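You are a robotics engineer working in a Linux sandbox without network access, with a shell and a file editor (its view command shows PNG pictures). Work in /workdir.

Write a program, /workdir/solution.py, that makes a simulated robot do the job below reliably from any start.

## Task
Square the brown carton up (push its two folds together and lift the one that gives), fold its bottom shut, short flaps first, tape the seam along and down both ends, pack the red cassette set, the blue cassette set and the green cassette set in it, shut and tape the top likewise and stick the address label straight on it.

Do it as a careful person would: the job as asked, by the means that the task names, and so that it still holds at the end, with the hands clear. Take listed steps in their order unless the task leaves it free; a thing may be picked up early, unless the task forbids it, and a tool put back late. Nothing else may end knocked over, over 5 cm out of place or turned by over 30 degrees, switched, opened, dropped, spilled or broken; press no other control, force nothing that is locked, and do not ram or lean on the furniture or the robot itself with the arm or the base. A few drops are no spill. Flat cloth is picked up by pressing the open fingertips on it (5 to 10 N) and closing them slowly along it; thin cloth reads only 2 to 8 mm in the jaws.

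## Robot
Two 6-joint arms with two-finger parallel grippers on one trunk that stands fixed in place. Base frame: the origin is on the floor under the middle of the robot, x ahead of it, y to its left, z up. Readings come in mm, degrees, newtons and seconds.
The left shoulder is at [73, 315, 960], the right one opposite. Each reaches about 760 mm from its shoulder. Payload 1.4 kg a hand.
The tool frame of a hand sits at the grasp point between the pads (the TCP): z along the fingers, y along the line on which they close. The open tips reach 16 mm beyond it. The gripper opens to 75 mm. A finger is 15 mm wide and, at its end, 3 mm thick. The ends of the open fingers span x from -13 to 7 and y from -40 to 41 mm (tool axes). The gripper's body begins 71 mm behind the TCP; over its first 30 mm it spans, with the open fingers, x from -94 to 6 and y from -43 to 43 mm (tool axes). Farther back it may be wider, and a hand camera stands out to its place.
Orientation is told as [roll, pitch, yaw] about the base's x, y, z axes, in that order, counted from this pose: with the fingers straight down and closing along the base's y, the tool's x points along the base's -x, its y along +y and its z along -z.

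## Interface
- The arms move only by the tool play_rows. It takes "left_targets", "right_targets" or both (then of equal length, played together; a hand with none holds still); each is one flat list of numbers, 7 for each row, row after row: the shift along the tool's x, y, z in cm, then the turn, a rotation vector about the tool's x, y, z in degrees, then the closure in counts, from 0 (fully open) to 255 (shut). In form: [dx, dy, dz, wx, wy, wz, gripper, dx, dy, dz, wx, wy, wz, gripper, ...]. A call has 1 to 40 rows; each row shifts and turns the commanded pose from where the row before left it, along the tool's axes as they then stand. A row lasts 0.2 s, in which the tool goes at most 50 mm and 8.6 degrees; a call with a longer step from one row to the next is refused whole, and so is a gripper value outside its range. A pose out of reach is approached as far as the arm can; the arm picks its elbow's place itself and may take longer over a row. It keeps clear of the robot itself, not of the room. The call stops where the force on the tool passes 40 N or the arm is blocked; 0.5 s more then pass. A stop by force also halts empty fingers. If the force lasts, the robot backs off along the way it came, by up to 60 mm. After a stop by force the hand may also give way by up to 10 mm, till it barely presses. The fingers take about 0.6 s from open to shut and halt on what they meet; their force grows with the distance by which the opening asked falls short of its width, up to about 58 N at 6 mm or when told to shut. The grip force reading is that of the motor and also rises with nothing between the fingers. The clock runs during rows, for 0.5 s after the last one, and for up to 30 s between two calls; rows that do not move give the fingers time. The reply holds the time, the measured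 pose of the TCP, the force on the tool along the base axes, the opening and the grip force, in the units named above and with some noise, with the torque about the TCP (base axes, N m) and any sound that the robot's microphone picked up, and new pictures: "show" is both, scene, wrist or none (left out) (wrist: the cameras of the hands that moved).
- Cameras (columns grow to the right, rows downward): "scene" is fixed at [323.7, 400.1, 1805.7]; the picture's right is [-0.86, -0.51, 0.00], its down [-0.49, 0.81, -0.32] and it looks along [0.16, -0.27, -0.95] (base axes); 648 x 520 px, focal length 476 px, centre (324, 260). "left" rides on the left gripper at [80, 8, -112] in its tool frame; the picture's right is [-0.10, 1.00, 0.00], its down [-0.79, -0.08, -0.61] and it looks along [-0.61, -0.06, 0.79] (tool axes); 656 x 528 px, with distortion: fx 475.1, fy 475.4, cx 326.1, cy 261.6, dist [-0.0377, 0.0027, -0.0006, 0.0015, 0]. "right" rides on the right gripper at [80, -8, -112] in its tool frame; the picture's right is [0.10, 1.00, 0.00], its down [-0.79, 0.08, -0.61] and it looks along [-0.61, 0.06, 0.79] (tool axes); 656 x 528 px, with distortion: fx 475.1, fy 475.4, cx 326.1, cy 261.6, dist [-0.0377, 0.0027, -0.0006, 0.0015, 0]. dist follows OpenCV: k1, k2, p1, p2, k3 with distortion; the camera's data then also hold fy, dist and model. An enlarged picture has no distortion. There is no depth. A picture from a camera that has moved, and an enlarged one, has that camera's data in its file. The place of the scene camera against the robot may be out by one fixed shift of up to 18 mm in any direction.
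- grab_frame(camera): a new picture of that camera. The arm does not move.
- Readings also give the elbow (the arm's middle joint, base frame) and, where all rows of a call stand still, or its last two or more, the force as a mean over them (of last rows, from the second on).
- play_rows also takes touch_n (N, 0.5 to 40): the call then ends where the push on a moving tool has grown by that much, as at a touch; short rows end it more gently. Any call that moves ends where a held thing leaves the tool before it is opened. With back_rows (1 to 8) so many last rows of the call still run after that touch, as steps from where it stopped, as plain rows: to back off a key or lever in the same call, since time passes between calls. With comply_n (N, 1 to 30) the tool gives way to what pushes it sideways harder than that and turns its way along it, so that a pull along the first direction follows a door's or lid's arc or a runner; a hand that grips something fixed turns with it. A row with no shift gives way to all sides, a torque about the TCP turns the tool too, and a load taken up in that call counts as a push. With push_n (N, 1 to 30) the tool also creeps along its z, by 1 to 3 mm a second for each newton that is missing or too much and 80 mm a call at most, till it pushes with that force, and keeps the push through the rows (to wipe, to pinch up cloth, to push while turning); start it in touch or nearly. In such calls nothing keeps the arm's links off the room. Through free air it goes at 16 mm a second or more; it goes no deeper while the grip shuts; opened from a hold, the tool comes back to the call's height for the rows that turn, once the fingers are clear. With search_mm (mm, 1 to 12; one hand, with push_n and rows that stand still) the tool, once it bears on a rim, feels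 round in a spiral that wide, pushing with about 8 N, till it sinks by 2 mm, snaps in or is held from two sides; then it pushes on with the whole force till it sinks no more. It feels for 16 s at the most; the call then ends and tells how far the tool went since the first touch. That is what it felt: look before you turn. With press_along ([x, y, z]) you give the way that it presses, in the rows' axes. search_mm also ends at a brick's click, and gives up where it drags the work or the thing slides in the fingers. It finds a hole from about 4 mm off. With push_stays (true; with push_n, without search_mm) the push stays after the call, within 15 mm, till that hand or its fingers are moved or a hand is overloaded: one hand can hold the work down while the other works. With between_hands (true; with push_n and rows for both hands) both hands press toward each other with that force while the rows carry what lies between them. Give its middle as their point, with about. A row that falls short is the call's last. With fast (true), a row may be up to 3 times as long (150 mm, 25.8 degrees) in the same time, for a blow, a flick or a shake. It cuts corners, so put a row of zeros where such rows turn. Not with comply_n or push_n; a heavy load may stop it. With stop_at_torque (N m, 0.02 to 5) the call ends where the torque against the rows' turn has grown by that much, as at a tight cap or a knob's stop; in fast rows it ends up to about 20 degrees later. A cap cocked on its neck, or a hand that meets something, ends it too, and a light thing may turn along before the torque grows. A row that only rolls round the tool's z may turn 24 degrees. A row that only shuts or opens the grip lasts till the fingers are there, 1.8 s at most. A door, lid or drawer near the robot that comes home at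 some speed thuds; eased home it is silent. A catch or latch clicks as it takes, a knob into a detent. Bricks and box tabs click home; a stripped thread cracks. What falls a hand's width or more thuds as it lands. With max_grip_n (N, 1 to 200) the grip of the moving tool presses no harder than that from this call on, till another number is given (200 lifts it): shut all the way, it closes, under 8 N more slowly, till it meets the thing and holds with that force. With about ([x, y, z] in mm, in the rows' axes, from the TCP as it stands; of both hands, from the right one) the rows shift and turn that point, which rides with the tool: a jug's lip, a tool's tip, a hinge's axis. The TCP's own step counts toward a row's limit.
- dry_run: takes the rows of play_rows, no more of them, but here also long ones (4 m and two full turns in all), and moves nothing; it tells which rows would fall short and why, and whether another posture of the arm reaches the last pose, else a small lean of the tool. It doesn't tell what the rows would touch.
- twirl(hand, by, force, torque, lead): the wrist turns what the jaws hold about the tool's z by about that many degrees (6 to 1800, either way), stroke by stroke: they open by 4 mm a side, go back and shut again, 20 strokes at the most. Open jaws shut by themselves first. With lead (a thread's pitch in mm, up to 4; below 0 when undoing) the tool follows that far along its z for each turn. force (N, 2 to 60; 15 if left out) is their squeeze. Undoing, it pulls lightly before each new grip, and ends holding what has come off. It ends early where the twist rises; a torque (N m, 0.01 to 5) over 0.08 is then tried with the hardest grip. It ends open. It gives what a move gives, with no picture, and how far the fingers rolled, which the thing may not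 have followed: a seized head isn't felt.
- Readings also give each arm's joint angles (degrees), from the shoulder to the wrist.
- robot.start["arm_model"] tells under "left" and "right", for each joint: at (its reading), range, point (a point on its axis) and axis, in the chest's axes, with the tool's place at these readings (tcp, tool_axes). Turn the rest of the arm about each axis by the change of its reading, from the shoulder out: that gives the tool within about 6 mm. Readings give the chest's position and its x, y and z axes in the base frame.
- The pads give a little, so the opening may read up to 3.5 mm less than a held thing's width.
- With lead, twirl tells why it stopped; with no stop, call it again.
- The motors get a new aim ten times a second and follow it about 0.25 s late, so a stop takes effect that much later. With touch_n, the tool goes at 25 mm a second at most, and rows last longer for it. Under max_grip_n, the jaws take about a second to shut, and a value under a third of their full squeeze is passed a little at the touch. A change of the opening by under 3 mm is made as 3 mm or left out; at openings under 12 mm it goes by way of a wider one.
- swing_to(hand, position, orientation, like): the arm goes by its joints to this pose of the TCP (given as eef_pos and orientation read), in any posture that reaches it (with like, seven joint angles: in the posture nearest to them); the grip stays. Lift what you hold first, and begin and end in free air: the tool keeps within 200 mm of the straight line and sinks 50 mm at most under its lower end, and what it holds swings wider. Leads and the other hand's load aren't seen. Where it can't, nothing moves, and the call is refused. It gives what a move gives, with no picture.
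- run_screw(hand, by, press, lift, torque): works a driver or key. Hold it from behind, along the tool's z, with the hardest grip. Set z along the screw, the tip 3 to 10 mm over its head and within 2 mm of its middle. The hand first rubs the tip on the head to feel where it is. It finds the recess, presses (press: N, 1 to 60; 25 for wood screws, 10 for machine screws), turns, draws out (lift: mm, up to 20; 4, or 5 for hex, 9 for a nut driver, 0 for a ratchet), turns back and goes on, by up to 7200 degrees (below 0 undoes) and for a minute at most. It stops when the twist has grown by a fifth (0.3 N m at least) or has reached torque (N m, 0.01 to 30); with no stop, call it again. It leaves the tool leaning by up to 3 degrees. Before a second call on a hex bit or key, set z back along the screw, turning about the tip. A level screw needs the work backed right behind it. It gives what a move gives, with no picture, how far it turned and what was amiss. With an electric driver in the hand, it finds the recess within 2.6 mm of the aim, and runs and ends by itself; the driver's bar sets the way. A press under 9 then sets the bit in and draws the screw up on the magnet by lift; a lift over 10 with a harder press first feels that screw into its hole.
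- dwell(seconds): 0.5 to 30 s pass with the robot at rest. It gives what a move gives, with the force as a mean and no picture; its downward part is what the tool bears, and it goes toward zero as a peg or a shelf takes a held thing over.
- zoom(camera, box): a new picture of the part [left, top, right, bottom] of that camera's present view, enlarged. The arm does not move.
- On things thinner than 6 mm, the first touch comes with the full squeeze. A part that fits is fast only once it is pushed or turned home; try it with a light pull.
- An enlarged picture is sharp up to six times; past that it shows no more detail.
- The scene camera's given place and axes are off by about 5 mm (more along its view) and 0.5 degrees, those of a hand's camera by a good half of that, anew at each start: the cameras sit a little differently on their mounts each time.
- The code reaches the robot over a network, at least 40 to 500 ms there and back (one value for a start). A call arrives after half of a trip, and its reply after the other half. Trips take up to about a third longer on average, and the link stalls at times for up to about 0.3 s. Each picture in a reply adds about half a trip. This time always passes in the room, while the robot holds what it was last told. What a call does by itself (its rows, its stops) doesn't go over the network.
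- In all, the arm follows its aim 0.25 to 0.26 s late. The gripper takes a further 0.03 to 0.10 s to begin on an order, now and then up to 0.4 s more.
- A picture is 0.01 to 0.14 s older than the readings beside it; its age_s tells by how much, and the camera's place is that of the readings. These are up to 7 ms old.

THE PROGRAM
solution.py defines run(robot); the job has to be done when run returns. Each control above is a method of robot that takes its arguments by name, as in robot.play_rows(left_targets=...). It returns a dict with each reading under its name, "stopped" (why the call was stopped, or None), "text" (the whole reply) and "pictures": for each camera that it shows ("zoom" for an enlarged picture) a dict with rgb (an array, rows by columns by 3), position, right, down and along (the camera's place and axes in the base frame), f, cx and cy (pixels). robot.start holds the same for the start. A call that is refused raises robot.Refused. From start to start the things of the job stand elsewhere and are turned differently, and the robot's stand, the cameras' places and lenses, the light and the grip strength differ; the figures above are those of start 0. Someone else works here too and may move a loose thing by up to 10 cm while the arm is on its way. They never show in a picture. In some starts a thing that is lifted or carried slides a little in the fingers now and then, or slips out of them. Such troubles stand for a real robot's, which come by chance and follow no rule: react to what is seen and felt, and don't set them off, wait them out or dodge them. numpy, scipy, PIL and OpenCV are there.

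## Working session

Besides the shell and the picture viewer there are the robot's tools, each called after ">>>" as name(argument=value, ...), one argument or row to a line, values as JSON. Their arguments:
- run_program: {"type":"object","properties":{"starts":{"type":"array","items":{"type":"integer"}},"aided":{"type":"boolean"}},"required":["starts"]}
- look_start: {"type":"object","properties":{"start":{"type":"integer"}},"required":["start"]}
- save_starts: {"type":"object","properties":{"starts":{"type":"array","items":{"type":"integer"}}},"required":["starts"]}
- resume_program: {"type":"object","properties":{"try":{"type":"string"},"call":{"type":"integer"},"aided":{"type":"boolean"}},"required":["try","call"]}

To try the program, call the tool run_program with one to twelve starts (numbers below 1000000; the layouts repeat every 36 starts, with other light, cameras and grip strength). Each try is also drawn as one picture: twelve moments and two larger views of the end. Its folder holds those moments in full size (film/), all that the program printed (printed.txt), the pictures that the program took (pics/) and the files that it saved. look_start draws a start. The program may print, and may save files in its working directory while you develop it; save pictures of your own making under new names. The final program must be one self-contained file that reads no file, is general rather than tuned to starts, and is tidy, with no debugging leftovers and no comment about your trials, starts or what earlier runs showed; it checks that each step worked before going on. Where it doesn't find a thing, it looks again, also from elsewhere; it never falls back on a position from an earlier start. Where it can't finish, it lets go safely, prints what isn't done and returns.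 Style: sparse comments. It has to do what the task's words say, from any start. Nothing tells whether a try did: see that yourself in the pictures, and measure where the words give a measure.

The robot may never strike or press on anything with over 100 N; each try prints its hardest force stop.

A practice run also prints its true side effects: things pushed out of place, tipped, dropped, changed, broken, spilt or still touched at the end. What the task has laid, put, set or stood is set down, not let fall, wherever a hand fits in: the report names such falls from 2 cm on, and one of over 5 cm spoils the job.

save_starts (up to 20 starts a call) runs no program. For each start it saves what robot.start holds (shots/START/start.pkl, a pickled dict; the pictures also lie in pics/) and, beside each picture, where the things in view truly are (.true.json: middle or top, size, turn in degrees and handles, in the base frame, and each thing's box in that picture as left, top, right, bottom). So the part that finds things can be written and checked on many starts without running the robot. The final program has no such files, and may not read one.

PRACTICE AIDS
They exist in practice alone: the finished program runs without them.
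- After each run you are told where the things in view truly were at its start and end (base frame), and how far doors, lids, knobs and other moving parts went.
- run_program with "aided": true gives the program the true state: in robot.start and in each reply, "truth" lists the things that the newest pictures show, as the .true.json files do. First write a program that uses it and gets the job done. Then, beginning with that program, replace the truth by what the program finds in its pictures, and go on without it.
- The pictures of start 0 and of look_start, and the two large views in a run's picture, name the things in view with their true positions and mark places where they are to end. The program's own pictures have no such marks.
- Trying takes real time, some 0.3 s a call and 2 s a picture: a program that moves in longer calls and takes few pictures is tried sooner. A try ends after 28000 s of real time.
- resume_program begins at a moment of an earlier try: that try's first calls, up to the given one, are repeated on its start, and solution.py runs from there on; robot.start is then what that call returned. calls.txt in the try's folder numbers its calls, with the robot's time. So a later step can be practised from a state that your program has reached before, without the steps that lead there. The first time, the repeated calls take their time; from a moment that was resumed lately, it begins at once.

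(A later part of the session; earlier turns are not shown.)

```bash
cd /workdir; cat src/flat.py src/dbg.py; cat fake.py mk.sh res.py src/res.py
```

```text
def flat_point(pose, along, across, height=0.0):
    """A point by its distance from the flat carton's left fold, from the middle of its walls and from the table."""
    local = np.stack(np.broadcast_arrays(np.subtract(along, 100), across, height), -1)
    return vec(*pose[:2], TABLE) + local @ rot(Z, pose[2]).T


def flat_pose(box):
    return vec(*(box.wall((1, -1))[0][:2]), bearing(box.axes[:, 0]))


def lifting(pose, across, angles, level=0.0):
    """Where a fingertip bears on the right wall as that turns up through these angles."""
    radius = np.interp(angles, (2, 30, 90), (133, 124, 110))
    return flat_point(pose, 200 + radius * cos(angles) + 4 * sin(angles), across, level - 1 + radius * sin(angles) - 4 * cos(angles))


LIFT = np.r_[np.arange(4, 41, 3), np.arange(45, 146, 5)]


def opening_plan(a, pose, blocks):
    """The left hand on the lowest flap's ledge and the right hand lifting the right fold: score and paths."""
    yaw, part = pose[2], np.clip((LIFT - 40) / 60, 0, 1)
    ways = np.array(list(itertools.product((-25, 0), (-30, -10, -50, 10), (70, -90), (-20, -45), (0, -50), (40, 55))), float).T[..., None]
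    across, azimuth, roll, last_azimuth, twist, last_tilt = ways
    Rs = hand(yaw + 180 + azimuth + (last_azimuth - azimuth) * part, 45 + (last_tilt - 45) * part, roll + twist * part)
    ps = lifting(pose, across, LIFT) - Rs @ TIP
    near = flat_point(pose, 365, across, (6, 40)) - Rs[:, :2] @ TIP
    score = a.score('right', np.hstack([near, ps[:, 3::6]]), np.hstack([Rs[:, :2], Rs[:, 3::6]]), 0, blocks[1:], blocks[:1], other=False)
    plans = {'right': (np.minimum(score, 10) - np.abs(azimuth[:, 0] + 30) / 25 - (roll[:, 0] < 0), ps, Rs)}
    Rs = repeated(hands([yaw + 90], [42], (90, -90)), len(LIFT))
    ps = flat_point(pose, 115, -118, 4) - Rs @ TIP
    upright = repeated(hands([yaw + 90], [22], (90, -90)), 1)
    score = a.score('left', np.hstack([ps[:, :1], flat_point(pose, 115, -135, 4) - upright @ TIP]),
                    np.hstack([Rs[:, :1], upright]), 0, blocks[1:], blocks[:1], other=False)
    plans['left'] = score, ps, Rs
    return a.pair(plans, count=12)


def swept(pose):
    """The room that the flat carton takes at a pose and while it is opened there."""
    return [Block(flat_point(pose, 130, 0, 40), pose[2], (430, 250, 80)), Block(flat_point(pose, 115, -160, 40), pose[2], (200, 120, 80))]


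def opening_place(b):
    """The pose at which the flat carton is best opened and stood up."""
    now, fixed = flat_pose(b.box), b.blocks('carton', *ORDER)
    poses = [now] + [vec(x, y, yaw) for x in range(420, 541, 30) for y in range(-60, 301, 30) for yaw in (-90, -75, -105, -60, -120)]
    cost = lambda p: norm(p[:2] - (465, 70)) / 60 + abs(p[2] + 90) / 15 + (p is not now) * (2 + norm(p - now) / 150)
    best = -np.inf, now
    for pose in sorted(poses, key=cost):
        margin = 0 if pose is now else 14
        if gap(outline(swept(pose)[0]), fixed[1:]) < margin + 5 or inside(b.table, flat_point(pose, (0, 115, 340), (-100, -145, -100))).min() < margin:
            continue
        score = opening_plan(b.a, pose, fixed)[0]
        if score > best[0]:
            score = min(score, standing_plan(b.a, lying(*pose, 82), b.spot, fixed)[0])
            best = max(best, (score, pose), key=lambda option: option[0])
        if score > 5 + margin / 7:
            break
    return best[1]


def slide_track(b, goal, blocks):
    """Poses along which the flat carton can slide to the goal."""
    now, random = flat_pose(b.box), np.random.default_rng(0)
    goal = vec(*goal[:2], now[2] + wrap(goal[2] - now[2]))
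    rim = outline(Block((70, 0, TABLE + 10), 0, (340, 240, 0)), 25)[:, :3]

    def clear(poses):
        points = np.pad(poses[:, None, :2], ((0, 0), (0, 0), (0, 1))) + rim @ np.swapaxes(rot(Z, poses[:, 2]), 1, 2)
        return np.minimum(gap(np.pad(points, ((0, 0), (0, 0), (0, 1))), blocks), inside(b.table, points.mean(1), (100, 150)))

    ends, options = clear(np.array([now, goal])), []
    for attempt in range(300):
        between = now + (goal - now) * random.uniform(0.2, 0.8, 3) + random.normal(0, (40, 70, 8)) if attempt else (now + goal) / 2
        legs = [np.linspace(p, q, int(max(norm(q[:2] - p[:2]) / 12, abs(q[2] - p[2]) / 3)) + 2) for p, q in ((now, between), (between, goal))]
        track = np.concatenate([legs[0], legs[1][1:]])
        need = np.minimum(22, (ends + 1.5 * np.abs(np.arange(len(track))[:, None] - (0, len(track) - 1))).min(1))
        options.append((len(track) + 5 * max(0, (need - clear(track)).max() - 1), attempt, track))
    return min(options)[2]


def slide(b, track):
    """Presses on the flat carton with both hands and moves it along the track."""
    a, plans, turn = b.a, {}, -track[len(track) // 2, 2]
    for side in SIDES:
        Rs = repeated(hands(range(-90, 91, 30), (8, 25, 42), range(-90, 91, 45)), len(track))
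        points = [np.clip(170 * heading(turn - 90 * SIGN[side] + d), (-140, -95, 0), (140, 95, 0)) * f for d in (0, -30, 30) for f in (1, 0.7)]
        tips = np.array([[flat_point(pose, 170 + x, y, 11) for pose in track] for x, y, _ in points])
        ps, Rs = (tips[:, None] - Rs @ TIP).reshape(-1, len(track), 3), np.tile(Rs, (len(points), 1, 1, 1))
        step = -max(1, len(track) // 3)
        score = np.minimum(a.score(side, ps[:, ::step], Rs[:, ::step], 0, b.blocks('carton'), other=False), 7)
        on_table = np.repeat(inside(b.table, tips).min(1) > 20, len(ps) // len(points))
        plans[side] = score - 20 * ~on_table - 4 * Rs[:, 0, 2, 2] + np.repeat(norm(points) / 60, len(ps) // len(points)), ps, Rs
    score, plans = a.pair(plans, count=60)
    print('slide', score, track[0], track[-1])
    a.closure = dict.fromkeys(SIDES, 255)
    a.travel_both({s: (ps[0] + Z * 25, Rs[0]) for s, (ps, Rs) in plans.items()}, b.blocks())
    if carton_moved(b):
        return
    paths = {}
    for side, (ps, Rs) in plans.items():
        a.shift(side, -Z * 12)
        touch = a.feel(side, -Z, 30)
        drop = Z * (touch - ps[0] - Rs[0] @ TIP)[2] if touch is not None else 0
        paths[side] = [braced(side, p + drop, R, -Z * 8) for p, R in zip(ps, Rs)]
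        a.move(side, *paths[side][0], speed=5)
    a.play({s: path + path[-1:] for s, path in paths.items()})
    a.play({s: glide(a.aim[s], (ps[-1] + Z * 45, Rs[-1]), 12) for s, (ps, Rs) in plans.items()})
    b.set_box(lying(*track[-1]))


def flat_again(b, views):
    others = b.solids('carton')
    pose = best_fit(lambda k: lying(*k).plates(), [flat_pose(b.box)], (12, 12, 4), views, 'card', others, 10, least=0.7)
    return find_flat(views, others) if pose is None else pose


def carton_moved(b):
    """With the hands about to touch the flat carton: whether it is no longer where it was seen."""
    views, pose = [b.e.hand(s) for s in SIDES] + [b.e.scene(b.box.middle, 520)], flat_pose(b.box)
    now, support, length = fit(lambda k: lying(*k).plates(), pose, (4, 4, 1.5), views, 'card', b.solids('carton'), 10)
    print('moved?', now - pose, support, length)
    if length > 100 and (support < 0.6 or norm(now - pose) > 8):
        b.a.play({s: glide(b.a.aim[s], (b.a.aim[s][0] + Z * 40, b.a.aim[s][1])) for s in SIDES})
        return True
    return False


def bring_carton(b):
    """Clears the cassette sets away and slides the flat carton to where it can be opened."""
    for _ in range(7):
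        b.set_box(lying(*b.search('carton', lambda views: flat_again(b, views), b.box.middle)[:3]))
        goal = opening_place(b)
        track = slide_track(b, goal, b.blocks('carton', *ORDER)[1:])
        zones = swept(goal) + [Block(flat_point(p, 170, 0, 40), p[2], (385, 285, 80)) for p in track[1:]]
        zones += [Block(b.spot.middle, yaw, (600, 250, 400)) for yaw in (0, 45, 90, 135)]
        in_way = sorted((c for c in ORDER if gap(outline(b.things[c]), zones) < -12), key=lambda c: -b.things[c].middle[1])
        print('bring', flat_pose(b.box), goal, len(track), in_way)
        if in_way:
            b.a.park('right', b.blocks())
        for colour in in_way:
            stage(b, colour, zones)
        if norm(track[-1] - track[0]) > 1:
            slide(b, track[np.abs(track[:, 2] - track[0, 2]) <= 62])
        elif not in_way:
            return
    raise Trouble('the carton does not get to where it can be opened')


def lift_fold(b):
    """Holds the lowest flap down by its ledge, pushes the right fold toward the left one and lifts it well past square."""
    a, pose = b.a, flat_pose(b.box)
    score, plans = opening_plan(a, pose, b.blocks('carton'))
    lean, (ps, Rs) = plans['left'][1][0], plans['right']
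    inward, upright = heading(pose[2] + 90), rot(heading(pose[2]), -20) @ lean
    across = (ps[0] + Rs[0] @ TIP - flat_point(pose, 0, 0)) @ inward
    print('open', score, across, Rs[0][:, 2], Rs[-1][:, 2], upright[:, 2])
    a.closure = dict.fromkeys(SIDES, 255)
    a.travel_both({'left': (flat_point(pose, 115, -135, 35) - upright @ TIP, upright),
                   'right': (flat_point(pose, 365, across, 35) - Rs[0] @ TIP, Rs[0])}, b.blocks())
    if carton_moved(b):
        return False
    levels = {}
    for side in SIDES:
        a.level(side)
        a.shift(side, -Z * 20, speed=15)
        touch = a.feel(side, -Z, 32, step=4)
        if touch is None:
            raise Trouble('the table is not where it was seen')
        levels[side] = touch[2] - TABLE
        a.move(side, touch + Z * 7 - a.aim[side][1] @ TIP, speed=6)
    print('levels', levels)
    for offset in (-135, -124):
        ledge = flat_point(pose, 115, offset, levels['left'] + 7.5)
        a.move('left', ledge - upright @ TIP, speed=6)
        a.settle('left', ledge, mask=Z if offset < -130 else 1)
    a.shift('left', inward * 12, speed=4)
    print('at ledge', (a.point('left') - flat_point(pose, 115, 0)) @ rot(Z, pose[2]))
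    a.feel('left', -Z, 15, step=3)
    tip = a.point('left')
    print('on ledge', (tip - flat_point(pose, 115, 0)) @ rot(Z, pose[2]))
    a.move('left', *braced('left', tip + Z * 2 - upright @ TIP, upright, -Z * 7), speed=4)
    a.move('left', *braced('left', tip + Z * 2 - lean @ TIP, lean, -Z * 12), turn=3, about=TIP)
    low = flat_point(pose, 352, across, levels['right'] + 1)
    a.move('right', low - Rs[0] @ TIP, speed=6)
    a.settle('right', low)
    trim = a.lag('right') + Z * (levels['right'] + 1)
    a.shift('right', heading(pose[2]) * -20, speed=5)
    print('under', (a.point('right') - flat_point(pose, 0, 0)) @ rot(Z, pose[2]), (a.point('left') - flat_point(pose, 115, 0)) @ rot(Z, pose[2]))
    path = [(p + trim * w, R) for p, R, w in zip(ps, Rs, np.linspace(1, 0, len(ps)))]
    a.play({'right': path[:13]}); spy(b, 'lifted')
    a.play({'right': path[13:] + path[-1:] * 10}); spy(b, 'over')
    a.play({'right': [(p, Rs[-1]) for p in lifting(pose, across, np.arange(138, 59, -8)) - Rs[-1] @ TIP]})
    a.play({'left': glide(a.aim['left'], (tip + Z * 8 - inward * 6 - lean @ TIP, lean), 4)})
    a.play({'left': glide(a.aim['left'], (tip + Z * 40 - inward * 40 - lean @ TIP, lean)),
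            'right': glide(a.aim['right'], (a.aim['right'][0] + Z * 40 + heading(pose[2]) * 30, Rs[-1]))})
    return True


def open_carton(b):
    """Opens the flat carton into a tube that lies on its front wall."""
    for _ in range(4):
        bring_carton(b)
        pose = flat_pose(b.box)
        if not lift_fold(b):
            continue
        b.things['carton'] = Block(flat_point(pose, 130, 0, 75), pose[2], (280, 250, 150))
        shape, guesses = lambda k: lying(*k).plates(), [(*pose, shear) for shear in (82, 65, 45, 20, 2)]
        found = b.search('carton', lambda v: best_fit(shape, guesses, (8, 8, 4, 7), v, 'card', b.solids('carton'), 10), lying(*pose, 82).middle)
        print('opened', found); spy(b, 'opened')
        b.set_box(lying(*found))
        if found[3] > 50:
            return
    raise Trouble('the carton does not open')
np.set_printoptions(precision=1,suppress=True,linewidth=200)
import pickle,copy
_log=open('log.txt','w')
_print=print
def print(*a): _print(*a,file=_log,flush=True)
def rep(a,k,tag=''):
    p,R=a.pose(k); cp,cR=a.aim[k]
    print(tag,k[0],'t',a.reply['time'],'p',p,'e',p-cp,'re',rotvec(R@cR.T),'F',a.force(k),'T',a.reply[k+'_wrist_torque'],'op',a.opening(k),(a.reply['stopped'] or '')[:70])
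def truth(r,*names):
    for t in r.get('truth',[]):
        if any(n in t['name'] for n in names): print('  ',t['name'].replace('brown carton','bc'),{k:v for k,v in t.items() if k in('centre','yaw','tilt','now')})
def angles(r):
    print('  ',' '.join(t['name'].replace('brown carton ','').replace(' flap','').replace(' ','-')+':%d'%t['now'] for t in r.get('truth',[]) if 'now' in t),[(t['centre'],t['yaw'],t['tilt']) for t in r.get('truth',[]) if t['name']=='brown carton'])
def proj(pic,P):
    d=np.array(P)-pic['position']; z=d@pic['along']
    return vec(pic['cx']+pic['f']*(d@pic['right'])/z,pic['cy']+pic['f']*(d@pic['down'])/z),z
def zoomat(robot,P,size,cam='scene',pic=None):
    pic=pic or robot.start.get('pictures',{}).get(cam) or robot.grab_frame(camera=cam)['pictures'][cam]
    (u,v),z=proj(pic,P); h=min(size/2*pic['f']/z,255); H,W=pic['rgb'].shape[:2]
    u=np.clip(u,h,W-h); v=np.clip(v,h*.8,H-h*.8)
    return robot.zoom(camera=cam,box=[int(u-h),int(v-h*.8),int(u+h),int(v+h*.8)])

def true_blocks(things):
    return [Block(t['centre'],t['yaw'],t['size']) for t in things if t['name'] in('cassette set','label feeder','red tape gun','leaflet')]
def torq(a,k):
    q=a.joints(k); J=jacobian(k,q)
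    tau=J[:3].T@a.force(k)/1000*57.3+J[3:].T@np.array(a.reply[k+'_wrist_torque'])
    print('   dq',q-a.posture(k),'tau',np.array2string(tau,precision=2))
def wall(r):
    return [(t['name'][13:],t['now']) for t in r.get('truth',[]) if 'wall' in t['name']][:1],[(t['centre'],t['tilt']) for t in r.get('truth',[]) if t['name']=='brown carton']
def ang(r):
    d={t['name'].replace('brown carton ',''):t['now'] for t in r.get('truth',[]) if 'now' in t}
    w=[min(v,180-v) if False else (v if k[0] in 'lr' else 180-v) for k,v in d.items() if 'wall' in k]
    f=' '.join(k[0].upper()+k.split()[1][0]+':%d'%round(v) for k,v in sorted(d.items(),key=lambda kv:kv[0].split()[1]+kv[0]) if 'flap' in k and abs(v)>=1)
    return 'W',w[0] if w else None,f,[(t['centre'],t['yaw'],t['tilt']) for t in r.get('truth',[]) if t['name']=='brown carton']
def go(a,spec,look=False,tag='',speed=20,turn=5,rest=0,**kw):
    paths={}
    gs={s:braced(s,t-R@TIP,R,np.array(F,float)*np.ones(3)) for s,(t,R,F) in spec.items()}
    n=max(len(glide(a.aim[s],g,speed,turn,TIP)) for s,g in gs.items())
    paths={s:glide(a.aim[s],g,about=TIP,steps=n)+[g]*rest for s,g in gs.items()}
    a.play(paths,**({'show':'scene'} if look else {}),**kw)
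    if look or tag!='': print(tag,*(ang(a.reply) if look else ()),*[('F',a.force(s).round(),'e',(a.pose(s)[0]+a.pose(s)[1]@TIP-t).round().tolist(),int(norm(rotvec(a.pose(s)[1]@R.T)))) for s,(t,R,F) in spec.items()],a.reply['stopped'] or '')
def watch(a,s,T,azs,B,els=(10,15,20,25,30,35,40,50),ds=(170,210,250,300,350)):
< truncated lines 259-260 >
... az in azs:
      for el in els:
        for d in ds:
          for off in(8,15,22):
            cam=T-d*(heading(az)*cos(el)-Z*sin(el)); R=hand(az,90-(el-off)-37.6,0)
            p=cam-R@vec(80,-8*SIGN[s],-112)
            if best is not None and el+d/20>=best[0]: continue
            if a.score(s,p[None,None],R[None,None],a.width(s),B)[0]>8: best=(el+d/20,p,R,az,el,d,off)
    print('watch',best[3:]); a.travel(s,best[1],best[2],B,show='wrist')
    return a.reply['pictures'][s]
def pick(a,side,tips,Rs,blocks,touched=(),width=0,other=True,at=TIP,bonus=0):
    tips=np.array(tips,float); p=tips[None]-(Rs@at)[:,None]; RR=np.broadcast_to(Rs[:,None],p.shape+(3,))
    s=a.score(side,p,RR,width,blocks,touched,other); i=int(np.argmax(s+bonus)); print('pick',side,i,'score',round(s[i],1),'ok',int((s>5).sum()),'of',len(s),'z',Rs[i][:,2].round(2).tolist(),'x',Rs[i][:,0].round(2).tolist())
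    return Rs[i]
OB=[Block((334,405,776),-81,(112,37,72)),Block((346,222,776),174,(112,37,72)),Block((508,344,776),-116,(112,37,72)),Block((325,-416,777),-71,(120,140,76)),Block((538,-452,769),-99,(307,125,58)),easel((658,-1),-98)]
def pivots(r):
    for t in r.get('truth',[]):
        if 'pivot' in t: print('   ',t['name'][13:],'c',t['centre'],'piv',t['pivot'],'ax',t['axis'],t['now'])
def look(a,tag=''):
    r=a.robot.grab_frame(camera='scene'); print(tag,*ang(r)); return r
def front(r):
    for t in r.get('truth',[]):
        if t['name']=='brown carton': return vec(*t['centre'][:2],740),t['yaw']
def why(side,ps,Rs,blocks,width=10,step=3):
    q,room=inverse(side,ps,Rs); b=arm_balls(side,q,width); g=gap(b,blocks); gb=gap(b[...,4:,:],ROBOT_BODY)
    for i in list(range(0,len(ps)-1,step))+[len(ps)-1]: print('   ',side[0],i,ps[i].round().astype(int).tolist(),'q',q[i].round().astype(int).tolist(),'room',int(room[i]),'gap',int(g[i]),int(gb[i]))
def true_box(robot,up=1,yaw=-35,r=None):
    r=r or robot.grab_frame(camera='scene'); T={t['name'].replace('brown carton','').strip():t for t in r.get('truth',[])}
    if '' not in T or robot.__class__.__name__=='Fake': return None
    c=np.array(T['']['centre']); y=T['']['yaw']; y=yaw+wrap(y-yaw,180); n=heading(y+90)
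    others=[np.array(t['centre']) for k,t in T.items() if 'wall' in k or 'inside' in k and 'centre' in t]
    if 'back wall' in T: c=(c+T['back wall']['centre'])/2
    else: c=c+n*72*np.sign((np.mean(others,0)-c)@n)
    if 'inside' in T: c[:2]=T['inside']['top'][:2]
    print('box',c,y); return Carton(c,y)
def st(a,tag=''): print(tag,*ang(a.reply),*[(s[0],a.lag(s).round().astype(int).tolist(),a.force(s).round().astype(int).tolist()) for s in SIDES])
_rec=[]
_play0=Arms.play
def _play(self,paths,**o):
    r=_play0(self,paths,**o)
    _rec.append(dict(t=self.reply['time'],aim=dict(self.aim),cmd=dict(getattr(self,'command',self.aim)),closure=dict(self.closure),load=dict(self.load),weight=dict(self.weight),trim=dict(self.trim),memo=copy.deepcopy(MEMO),moved=list(paths),stop=r,q={s:self.joints(s) for s in SIDES},pose={s:self.pose(s) for s in SIDES},F={s:self.force(s) for s in SIDES},T={s:self.reply[s+'_wrist_torque'] for s in SIDES}))
    if self.robot.__class__.__name__!='Fake': pickle.dump(_rec,open('rec.pkl','wb'))
    return r
Arms.play=_play

def restore(a):
    if 'RES' not in globals(): return
    r=pickle.loads(RES)
    if a.robot.__class__.__name__=='Fake':
        for s in SIDES:
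            a.robot.P[s]=r['cmd'][s]; a.robot.r[s+'_eef_pos']=list(r['cmd'][s][0]); a.robot.r[s+'_orientation']=list(to_rpy(r['cmd'][s][1])); a.reply=a.robot.r; a.robot.r[s+'_opening']=75*(1-r['closure'][s]/255)
    a.aim,a.command,a.closure,a.load,a.weight,a.trim=(r[k] for k in('aim','cmd','closure','load','weight','trim'))
    return r.get('memo')
MEMO={}
def gun_now(a,g):
    p,R=a.pose('right'); G=R@g[1].T; return p-G@g[0],G
def gun_true(a,g):
    t=[t for t in a.reply.get('truth',[]) if t['name']=='red tape gun']
    p,G=gun_now(a,g)
    if not t: return p
    d=t[0]['tilt']-np.degrees(np.arccos(G[2,2])); G=rot(np.cross(Z,G[:,2]),d)@G; MEMO['gt']=t[0]['tilt'],round(d,1)
    return np.array(t[0]['centre'])+G@vec(142,-51,0)
def gst(a,box,g,tag=''):
    p,G=gun_now(a,g); L=box.axes.T@G; loc=lambda p:((p-box.middle)@box.axes-vec(0,0,49.5)).round().astype(int).tolist()
    print(tag,'roller',loc(p),'true',loc(gun_true(a,g)),'tilt',round(float(np.degrees(np.arctan2(-L[2,0],L[0,0])))),'axis',L[:,2].round(2).tolist(),'F',a.force('right')@box.axes,'L',a.force('left')@box.axes,a.reply['stopped'] or '')
    print('    ',*ang(a.reply),[x for x in a.reply.get('truth',[]) if 'tape' in x['name'] and 'gun' not in x['name']])
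    s=[l for l in a.reply['text'].split('\n') if 'sound' in l.lower() or 'hear' in l.lower()]
    if s: print('    ',s)
def heard(a): return ' '.join(l for l in a.reply['text'].split('\n') if l.startswith('heard'))
def g1(a,box,g,tag=''):
    p,G=gun_now(a,g); L=box.axes.T@G; loc=lambda p:((p-box.middle)@box.axes-vec(0,0,49.5)).round().astype(int).tolist()
    print(tag,'true',loc(gun_true(a,g)),'t',round(float(np.degrees(np.arctan2(-L[2,0],L[0,0])))),MEMO.get('gt'),'off',((p-gun_true(a,g))@box.axes).round().astype(int).tolist(),'F',(a.force('right')+Z*4.3)@box.axes,heard(a),a.reply['stopped'] or '')
def dev(robot,st=13):
    F,Zr,er,wh=pickle.load(open(f'/workdir/cal{st}.pkl','rb')); FOOT.update(F); ZERO.update(Zr)
    a=Arms(Tap(robot) if robot.__class__.__name__!='Fake' else robot); e=Eyes(a); e.error,e.white=er,wh; e.place(e.whole); return a,e
SEEN=[]
def keep(v,tag=''):
    v.tag=tag; v.truth=_A[0].reply.get('truth'); SEEN.append({k:x for k,x in vars(v).items() if k not in('masks','free')})
    if _A[0].robot.__class__.__name__!='Fake': pickle.dump(SEEN,open('seen.pkl','wb'))
    return v
_A=[None]; _init0=Arms.__init__
def _init(self,robot): _A[0]=self; _init0(self,robot)
Arms.__init__=_init
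def peek(a,e,s,T,B,azs=range(-180,180,20),els=(25,35,50),ds=(220,300),rolls=(0,)):
    K=list(itertools.product(azs,els,ds,rolls)); P=[looking(s,T-d*(heading(az)*cos(el)-Z*sin(el)),T,r) for az,el,d,r in K]
    p,R=np.array([x[0] for x in P]),np.array([x[1] for x in P]); sc=a.score(s,p[:,None],R[:,None],a.width(s),B)
    i=np.argmax(np.minimum(sc,8)-np.arange(len(K))*1e-3); print('peek',K[i],sc[i]); a.travel(s,p[i],R[i],B); return keep(e.hand(s))
def lab(a): return [(t['centre'],t['yaw'],t['tilt'],t['size']) for t in a.reply.get('truth',[]) if t['name']=='address label']
class Tap:
    def __init__(s,r): s.r=r
    def __getattr__(s,n):
        f=getattr(s.r,n)
        if n not in('grab_frame','zoom'): return f
        def g(**k):
            r=f(**k); _A[0].reply={**_A[0].reply,'truth':r.get('truth',[])}; return r
        return g
_view0=Eyes.view
def _view(self,source,picture):
    v=_view0(self,source,picture); v.truth=_A[0].reply.get('truth'); v.t=_A[0].reply['time']; v.cal=dict(FOOT),dict(ZERO)
    if _A[0].robot.__class__.__name__!='Fake':
        with open('views.pkl','ab') as f: pickle.dump({k:(cv2.imencode('.png',x)[1] if k=='rgb' else x) for k,x in vars(v).items() if k not in('masks','free')},f)
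    return v
Eyes.view=_view
def keep(v,tag=''): return v
def tap(robot): return Tap(robot) if robot.__class__.__name__!='Fake' else robot
# kinematic dry run of solution.py: reports rows out of reach
import os,sys,pickle,copy
import numpy as np
g={}; exec(compile(open('/workdir/solution.py').read(),'solution.py','exec'),g)
g['to_rpy']=lambda R: g['Rot'].from_matrix(R@g['DOWN']).as_euler('xyz',degrees=True)
class Fake:
    class Refused(Exception): pass
    def __init__(s,arg):
        s.start=pickle.load(open(f'/workdir/shots/{arg}/start.pkl','rb')); s.r=copy.copy(s.start); s.n=0
        if len(sys.argv)>2: s.start=s.r=pickle.load(open(sys.argv[2],'rb'))
        if os.environ.get('PARK'):
            for k in g['SIDES']:
                q=np.array([-40,-5,88,75,90,0.]); p,R,_=g['forward'](k,q); s.r[k+'_eef_pos']=list(p); s.r[k+'_orientation']=list(g['to_rpy'](R)); s.r[k+'_joint angles']=list(np.insert(q,2,0))
            s.start=s.r
        s.P={k:(np.array(s.r[k+'_eef_pos']),g['from_rpy'](s.r[k+'_orientation'])) for k in g['SIDES']}
    def play_rows(s,**kw):
        s.n+=1
        for k in g['SIDES']:
            rows=kw.get(k+'_targets')
            if not rows: continue
            p,R=s.P[k]; worst=(99,)
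            for i,r in enumerate(np.reshape(rows,(-1,7))):
                if np.linalg.norm(r[:3])>5 or np.linalg.norm(r[3:6])>8.6: print('!!LONG',s.n,k,i,r)
                p=p+R@r[:3]*10; R=R@g['from_rotvec'](r[3:6]); q,room=g['inverse'](k,p,R)
                if room<worst[0]: worst=(room,i,p.round(),q.round())
            if worst[0]<2: print('!!REACH call',s.n,k,worst)
            s.P[k]=(p,R); s.r=dict(s.r); s.r[k+'_eef_pos']=list(p); s.r[k+'_orientation']=list(g['to_rpy'](R)); s.r[k+'_joint angles']=list(np.insert(q,2,0))
        return s.r
    def zoom(s,**k): return {**s.r,"pictures":{"zoom":s.start["pictures"]["scene"]}}
    def __getattr__(s,n): return lambda **k: s.r
g['ang']=lambda r:(0,9)
for n in('st','rep','angles','truth','torq','pivots','look'): g[n]=lambda *a,**k:None
g['wall']=lambda r:([('x',20)],0)
g['zoomat']=lambda *a,**k:None
def _feel(s,side,way,far,step=5,at=g['TIP']):
    s.shift(side,way*far*.6); return s.point(side,at)-way*-2
g['Arms'].feel=_feel
g['front']=lambda r:None
g['rough_middle']=lambda v,m:m
g['calibrate']=lambda s,v:({k:np.zeros(15) for k in('scene','left','right')},np.zeros((0,3)),np.full(len(v)+1,99))
g['Eyes'].balance=lambda *a:None
g['run'](Fake(sys.argv[1]))
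#!/bin/bash
cd /workdir; for f in "$@"; do cat src/$f.py; echo; echo; done > solution.py; python3 -m py_compile solution.py
# res.py RUN CALL : writes src/res.py with the Arms state at that call
import sys,glob,pickle
d=glob.glob('/workdir/runs/'+sys.argv[1]+'*')[0]; calls={int(l.split()[0]):float(l.split()[1]) for l in open(d+'/calls.txt') if l[0].isdigit()}
n=int(sys.argv[2]) if len(sys.argv)>2 else max(calls); rec=pickle.load(open(d+'/rec.pkl','rb'))
r=[r for r in rec if r['t']<=calls[n]+0.35][-1]; print(d,'call',n,calls[n],'rec',r['t'])
open('/workdir/src/res.py','w').write('RES=%r\n'%pickle.dumps(r))
RES=b'\x80\x04\x95\x01\x07\x00\x00\x00\x00\x00\x00}\x94(\x8c\x01t\x94G@I@\x00\x00\x00\x00\x00\x8c\x03aim\x94}\x94(\x8c\x04left\x94\x8c\x16numpy._core.multiarray\x94\x8c\x0c_reconstruct\x94\x93\x94\x8c\x05numpy\x94\x8c\x07ndarray\x94\x93\x94K\x00\x85\x94C\x01b\x94\x87\x94R\x94(K\x01K\x03\x85\x94h\x08\x8c\x05dtype\x94\x93\x94\x8c\x02f8\x94\x89\x88\x87\x94R\x94(K\x03\x8c\x01<\x94NNNJ\xff\xff\xff\xffJ\xff\xff\xff\xffK\x00t\x94b\x89C\x18y\x8f\xdd.\xbf3h@\x0c\x87W\xd8\xa7\xdem\xc0\x12\xba\xfdxY_\x8d@\x94t\x94bh\x07h\nK\x00\x85\x94h\x0c\x87\x94R\x94(K\x01K\x03K\x03\x86\x94h\x11\x8c\x02f8\x94\x89\x88\x87\x94R\x94(K\x03h\x15NNNJ\xff\xff\xff\xffJ\xff\xff\xff\xffK\x00t\x94b\x89CH\xe0\xe3\x08\x8a\x84\x10\xd6\xbf\x84\xc9\xfc\xbd\xe3N\xed?\x10\xb9 \xe3\xd1S\xca?$\x80`\xd6@@\xe6?oF\xaf\x96+^\xd9?v\x89z\x14\x02/\xe3\xbf\x93\xe4\xcf\xc0\xc3-\xe4\xbfl\x87;\xff\xe6K\xb0\xbf\x99h\nD\x8b\xc0\xe8\xbf\x94t\x94b\x86\x94\x8c\x05right\x94h\x07h\nK\x00\x85\x94h\x0c\x87\x94R\x94(K\x01K\x03\x85\x94h\x1f\x89C\x18\x1e\xe0\xb2E\x1b\xd0s@\x89\r!\x8b\xed\x83z\xc0\xf6\x8f[\xf7\x12W\x8e@\x94t\x94bh\x07h\nK\x00\x85\x94h\x0c\x87\x94R\x94(K\x01K\x03K\x03\x86\x94h\x1f\x89CH\xb0\xa0\xf1\xbc\x15\xf5\xdb\xbfK\x838u\xf63\xea?\xfb\xe5\xc4\xfb0\xd5\xd7?\xf9\xf2\x9a6\x9e\xe0\xeb?\xa5\x83C=y\x0b\xd2?\x89VD\xcf\xa3\xb9\xd9?\tqk\x0b\xbf\xb0\xcc?\x00\x00\x00\x00\x00\x00\xe0?q\xfd\xe3\xd6\xbd\xc4\xea\xbf\x94t\x94b\x86\x94u\x8c\x03cmd\x94}\x94(h\x04h\x07h\nK\x00\x85\x94h\x0c\x87\x94R\x94(K\x01K\x03\x85\x94h\x1f\x89C\x18\x18d\xd1k\xd1\xc1g@\x98\x82\xa8\xdb3_o\xc0\xa5N\xa6\xdf\xed\xae\x8d@\x94t\x94bh\x07h\nK\x00\x85\x94h\x0c\x87\x94R\x94(K\x01K\x03K\x03\x86\x94h\x1f\x89CH\xff\xd3w\xff^\xc2\xd6\xbf\'\xa3\xa1j\xca\xec\xec?b\x87\x95-~l\xce?3\x9cf$q\xec\xe4?6N!GJ\x07\xdb?\x93j\xb1A\xc9\x16\xe4\xbf\xf0\xa5\x99R\xe6^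\xe5\xbfhL\xd3p\x8b]\xb1\xbf\xf1A\xa3\xfc\x02\xb8\xe7\xbf\x94t\x94b\x86\x94h$h\x07h\nK\x00\x85\x94h\x0c\x87\x94R\x94(K\x01K\x03\x85\x94h\x1f\x89C\x18)\xd6\xeb\xb4Z\xe4s@v\xe6\x91\x1d\xc1U{\xc0\xd3\x06\xb9\xe3\xd6-\x8e@\x94t\x94bh\x07h\nK\x00\x85\x94h\x0c\x87\x94R\x94(K\x01K\x03K\x03\x86\x94h\x1f\x89CH\x14\xcd\xa3\xd8\x82\x08\xdb\xbf\x08\x89G~#\xb9\xe9?\x8c\xdb#b\xe8\xcd\xda?\xf0p\x05}\r_\xec?;\xe3_\x1bEM\xd1?\xac\x06b\xf5\xec\x04\xd8?\x03\x9a\\\xad\x83\x1f\xc8?\xd8\xbbJ\xce\x87\xf4\xe0?d"n\x9f\xdau\xea\xbf\x94t\x94b\x86\x94u\x8c\x07closure\x94}\x94(h\x04K\x00h$K\xffu\x8c\x04load\x94}\x94(h\x04Nh$Nu\x8c\x06weight\x94}\x94(h\x04Nh$Nu\x8c\x04trim\x94}\x94(h\x04h\x07h\nK\x00\x85\x94h\x0c\x87\x94R\x94(K\x01K\x06\x85\x94h\x1f\x89C0\x00\x00\x00\x00\x00\x00\x00\x00\x00\x00\x00\x00\x00\x00\x00\x00\x00\x00\x00\x00\x00\x00\x00\x00\x00\x00\x00\x00\x00\x00\x00\x00\x00\x00\x00\x00\x00\x00\x00\x00\x00\x00\x00\x00\x00\x00\x00\x00\x94t\x94bh$h\x07h\nK\x00\x85\x94h\x0c\x87\x94R\x94(K\x01K\x06\x85\x94h\x1f\x89C0\x00\xe0\xfc\xd9iz\x8f?\x80j\xe0+\x15\xd2\xda?\x00\x83\xeco\x0bJ\xd1?\x80\xcaw\x97\xb3\xdf\xe9\xbf\x00\xd3w\xde\xec{\xde\xbf\xf2ZI\x94m\x8c\xeb?\x94t\x94bu\x8c\x04memo\x94}\x94\x8c\x05moved\x94]\x94h$a\x8c\x04stop\x94N\x8c\x01q\x94}\x94(h\x04h\x07h\nK\x00\x85\x94h\x0c\x87\x94R\x94(K\x01K\x06\x85\x94h\x1f\x89C0\x12\xdd\x9c\x9d\xf8cS@d\xc4$\xf4\x9f\xcbC@\xa1!x7>\x88P@\xa5P\xde\xa8Y\xc4A@\xd6N&\x1eurW@\xfd2\xba\xc1\xd2\xb2%@\x94t\x94bh$h\x07h\nK\x00\x85\x94h\x0c\x87\x94R\x94(K\x01K\x06\x85\x94h\x1f\x89C0\x80\xae\r\xcdR}H\xc0z\xee\xce,\x9d\x08&@\xb3Z@W\x9d`Z@\xbf\x84\x9b\x11\xe6\xebP@k\x08\x18\x9db\x82L@\xf3\x89\x1d\xac\xfc\x7f1@\x94t\x94bu\x8c\x04pose\x94}\x94(h\x04h\x07h\nK\x00\x85\x94h\x0c\x87\x94R\x94(K\x01K\x03\x85\x94h\x14\x89C\x18R\x1bA\xa7[\x12h@s\xa7~8\x81\xeem\xc0\xfc\xec,\x83\x07f\x8d@\x94t\x94bh\x07h\nK\x00\x85\x94h\x0c\x87\x94R\x94(K\x01K\x03K\x03\x86\x94h\x1f\x89CHxE\xbd\xdc\x05\xce\xd5\xbfWV\xc9\xef\xd5Y\xed?\x12\xde\xc9\x9bBn\xca?[)P\'\x03f\xe6?E\x88\xdc\x1a\xb88\xd9?(E\x18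;O\x0f\xe3\xbfH\xa1rp\x01\x16\xe4\xbf\x13\xf4\xac\xec\xd0\xe5\xad\xbf\x0f1\xab\xf7:\xd7\xe8\xbf\x94t\x94b\x86\x94h$h\x07h\nK\x00\x85\x94h\x0c\x87\x94R\x94(K\x01K\x03\x85\x94h\x14\x89C\x18\x18\x14$\xe7G\xebs@\x18\xc2H2P\x91z\xc0k\xd2,\xe4\x0c8\x8e@\x94t\x94bh\x07h\nK\x00\x85\x94h\x0c\x87\x94R\x94(K\x01K\x03K\x03\x86\x94h\x1f\x89CH\xc9MJ\x15\xfdh\xdb\xbf\x8e\xbe+\xb0\xd1B\xea?\xee\x1c\xe0\xbb\xc05\xd8?\xf6\x8b/y\x92\xf8\xeb?rV\xe9\x8e\x85H\xd1?\xaf\xa4\xb1\x97m\xd7\xd9?\x9dm$\x04\x91V\xcd?,\x89\xb7AX\x1d\xe0?\x18\xde\xeb>\xd8\xa7\xea\xbf\x94t\x94b\x86\x94u\x8c\x01F\x94}\x94(h\x04h\x07h\nK\x00\x85\x94h\x0c\x87\x94R\x94(K\x01K\x03\x85\x94h\x1f\x89C\x18\x9a\x99\x99\x99\x99\x99\xb9?\xcd\xcc\xcc\xcc\xcc\xcc\xec?333333\xe3\xbf\x94t\x94bh$h\x07h\nK\x00\x85\x94h\x0c\x87\x94R\x94(K\x01K\x03\x85\x94h\x1f\x89C\x18333333\xd3\xbf\x9a\x99\x99\x99\x99\x99\xc9\xbf\x00\x00\x00\x00\x00\x00\xe0\xbf\x94t\x94bu\x8c\x01T\x94}\x94(h\x04]\x94(G?\x84z\xe1G\xae\x14{G?\x84z\xe1G\xae\x14{G?\x84z\xe1G\xae\x14{eh$]\x94(G\xbf\xb4z\xe1G\xae\x14{G?\x94z\xe1G\xae\x14{G?\x84z\xe1G\xae\x14{euu.'
```

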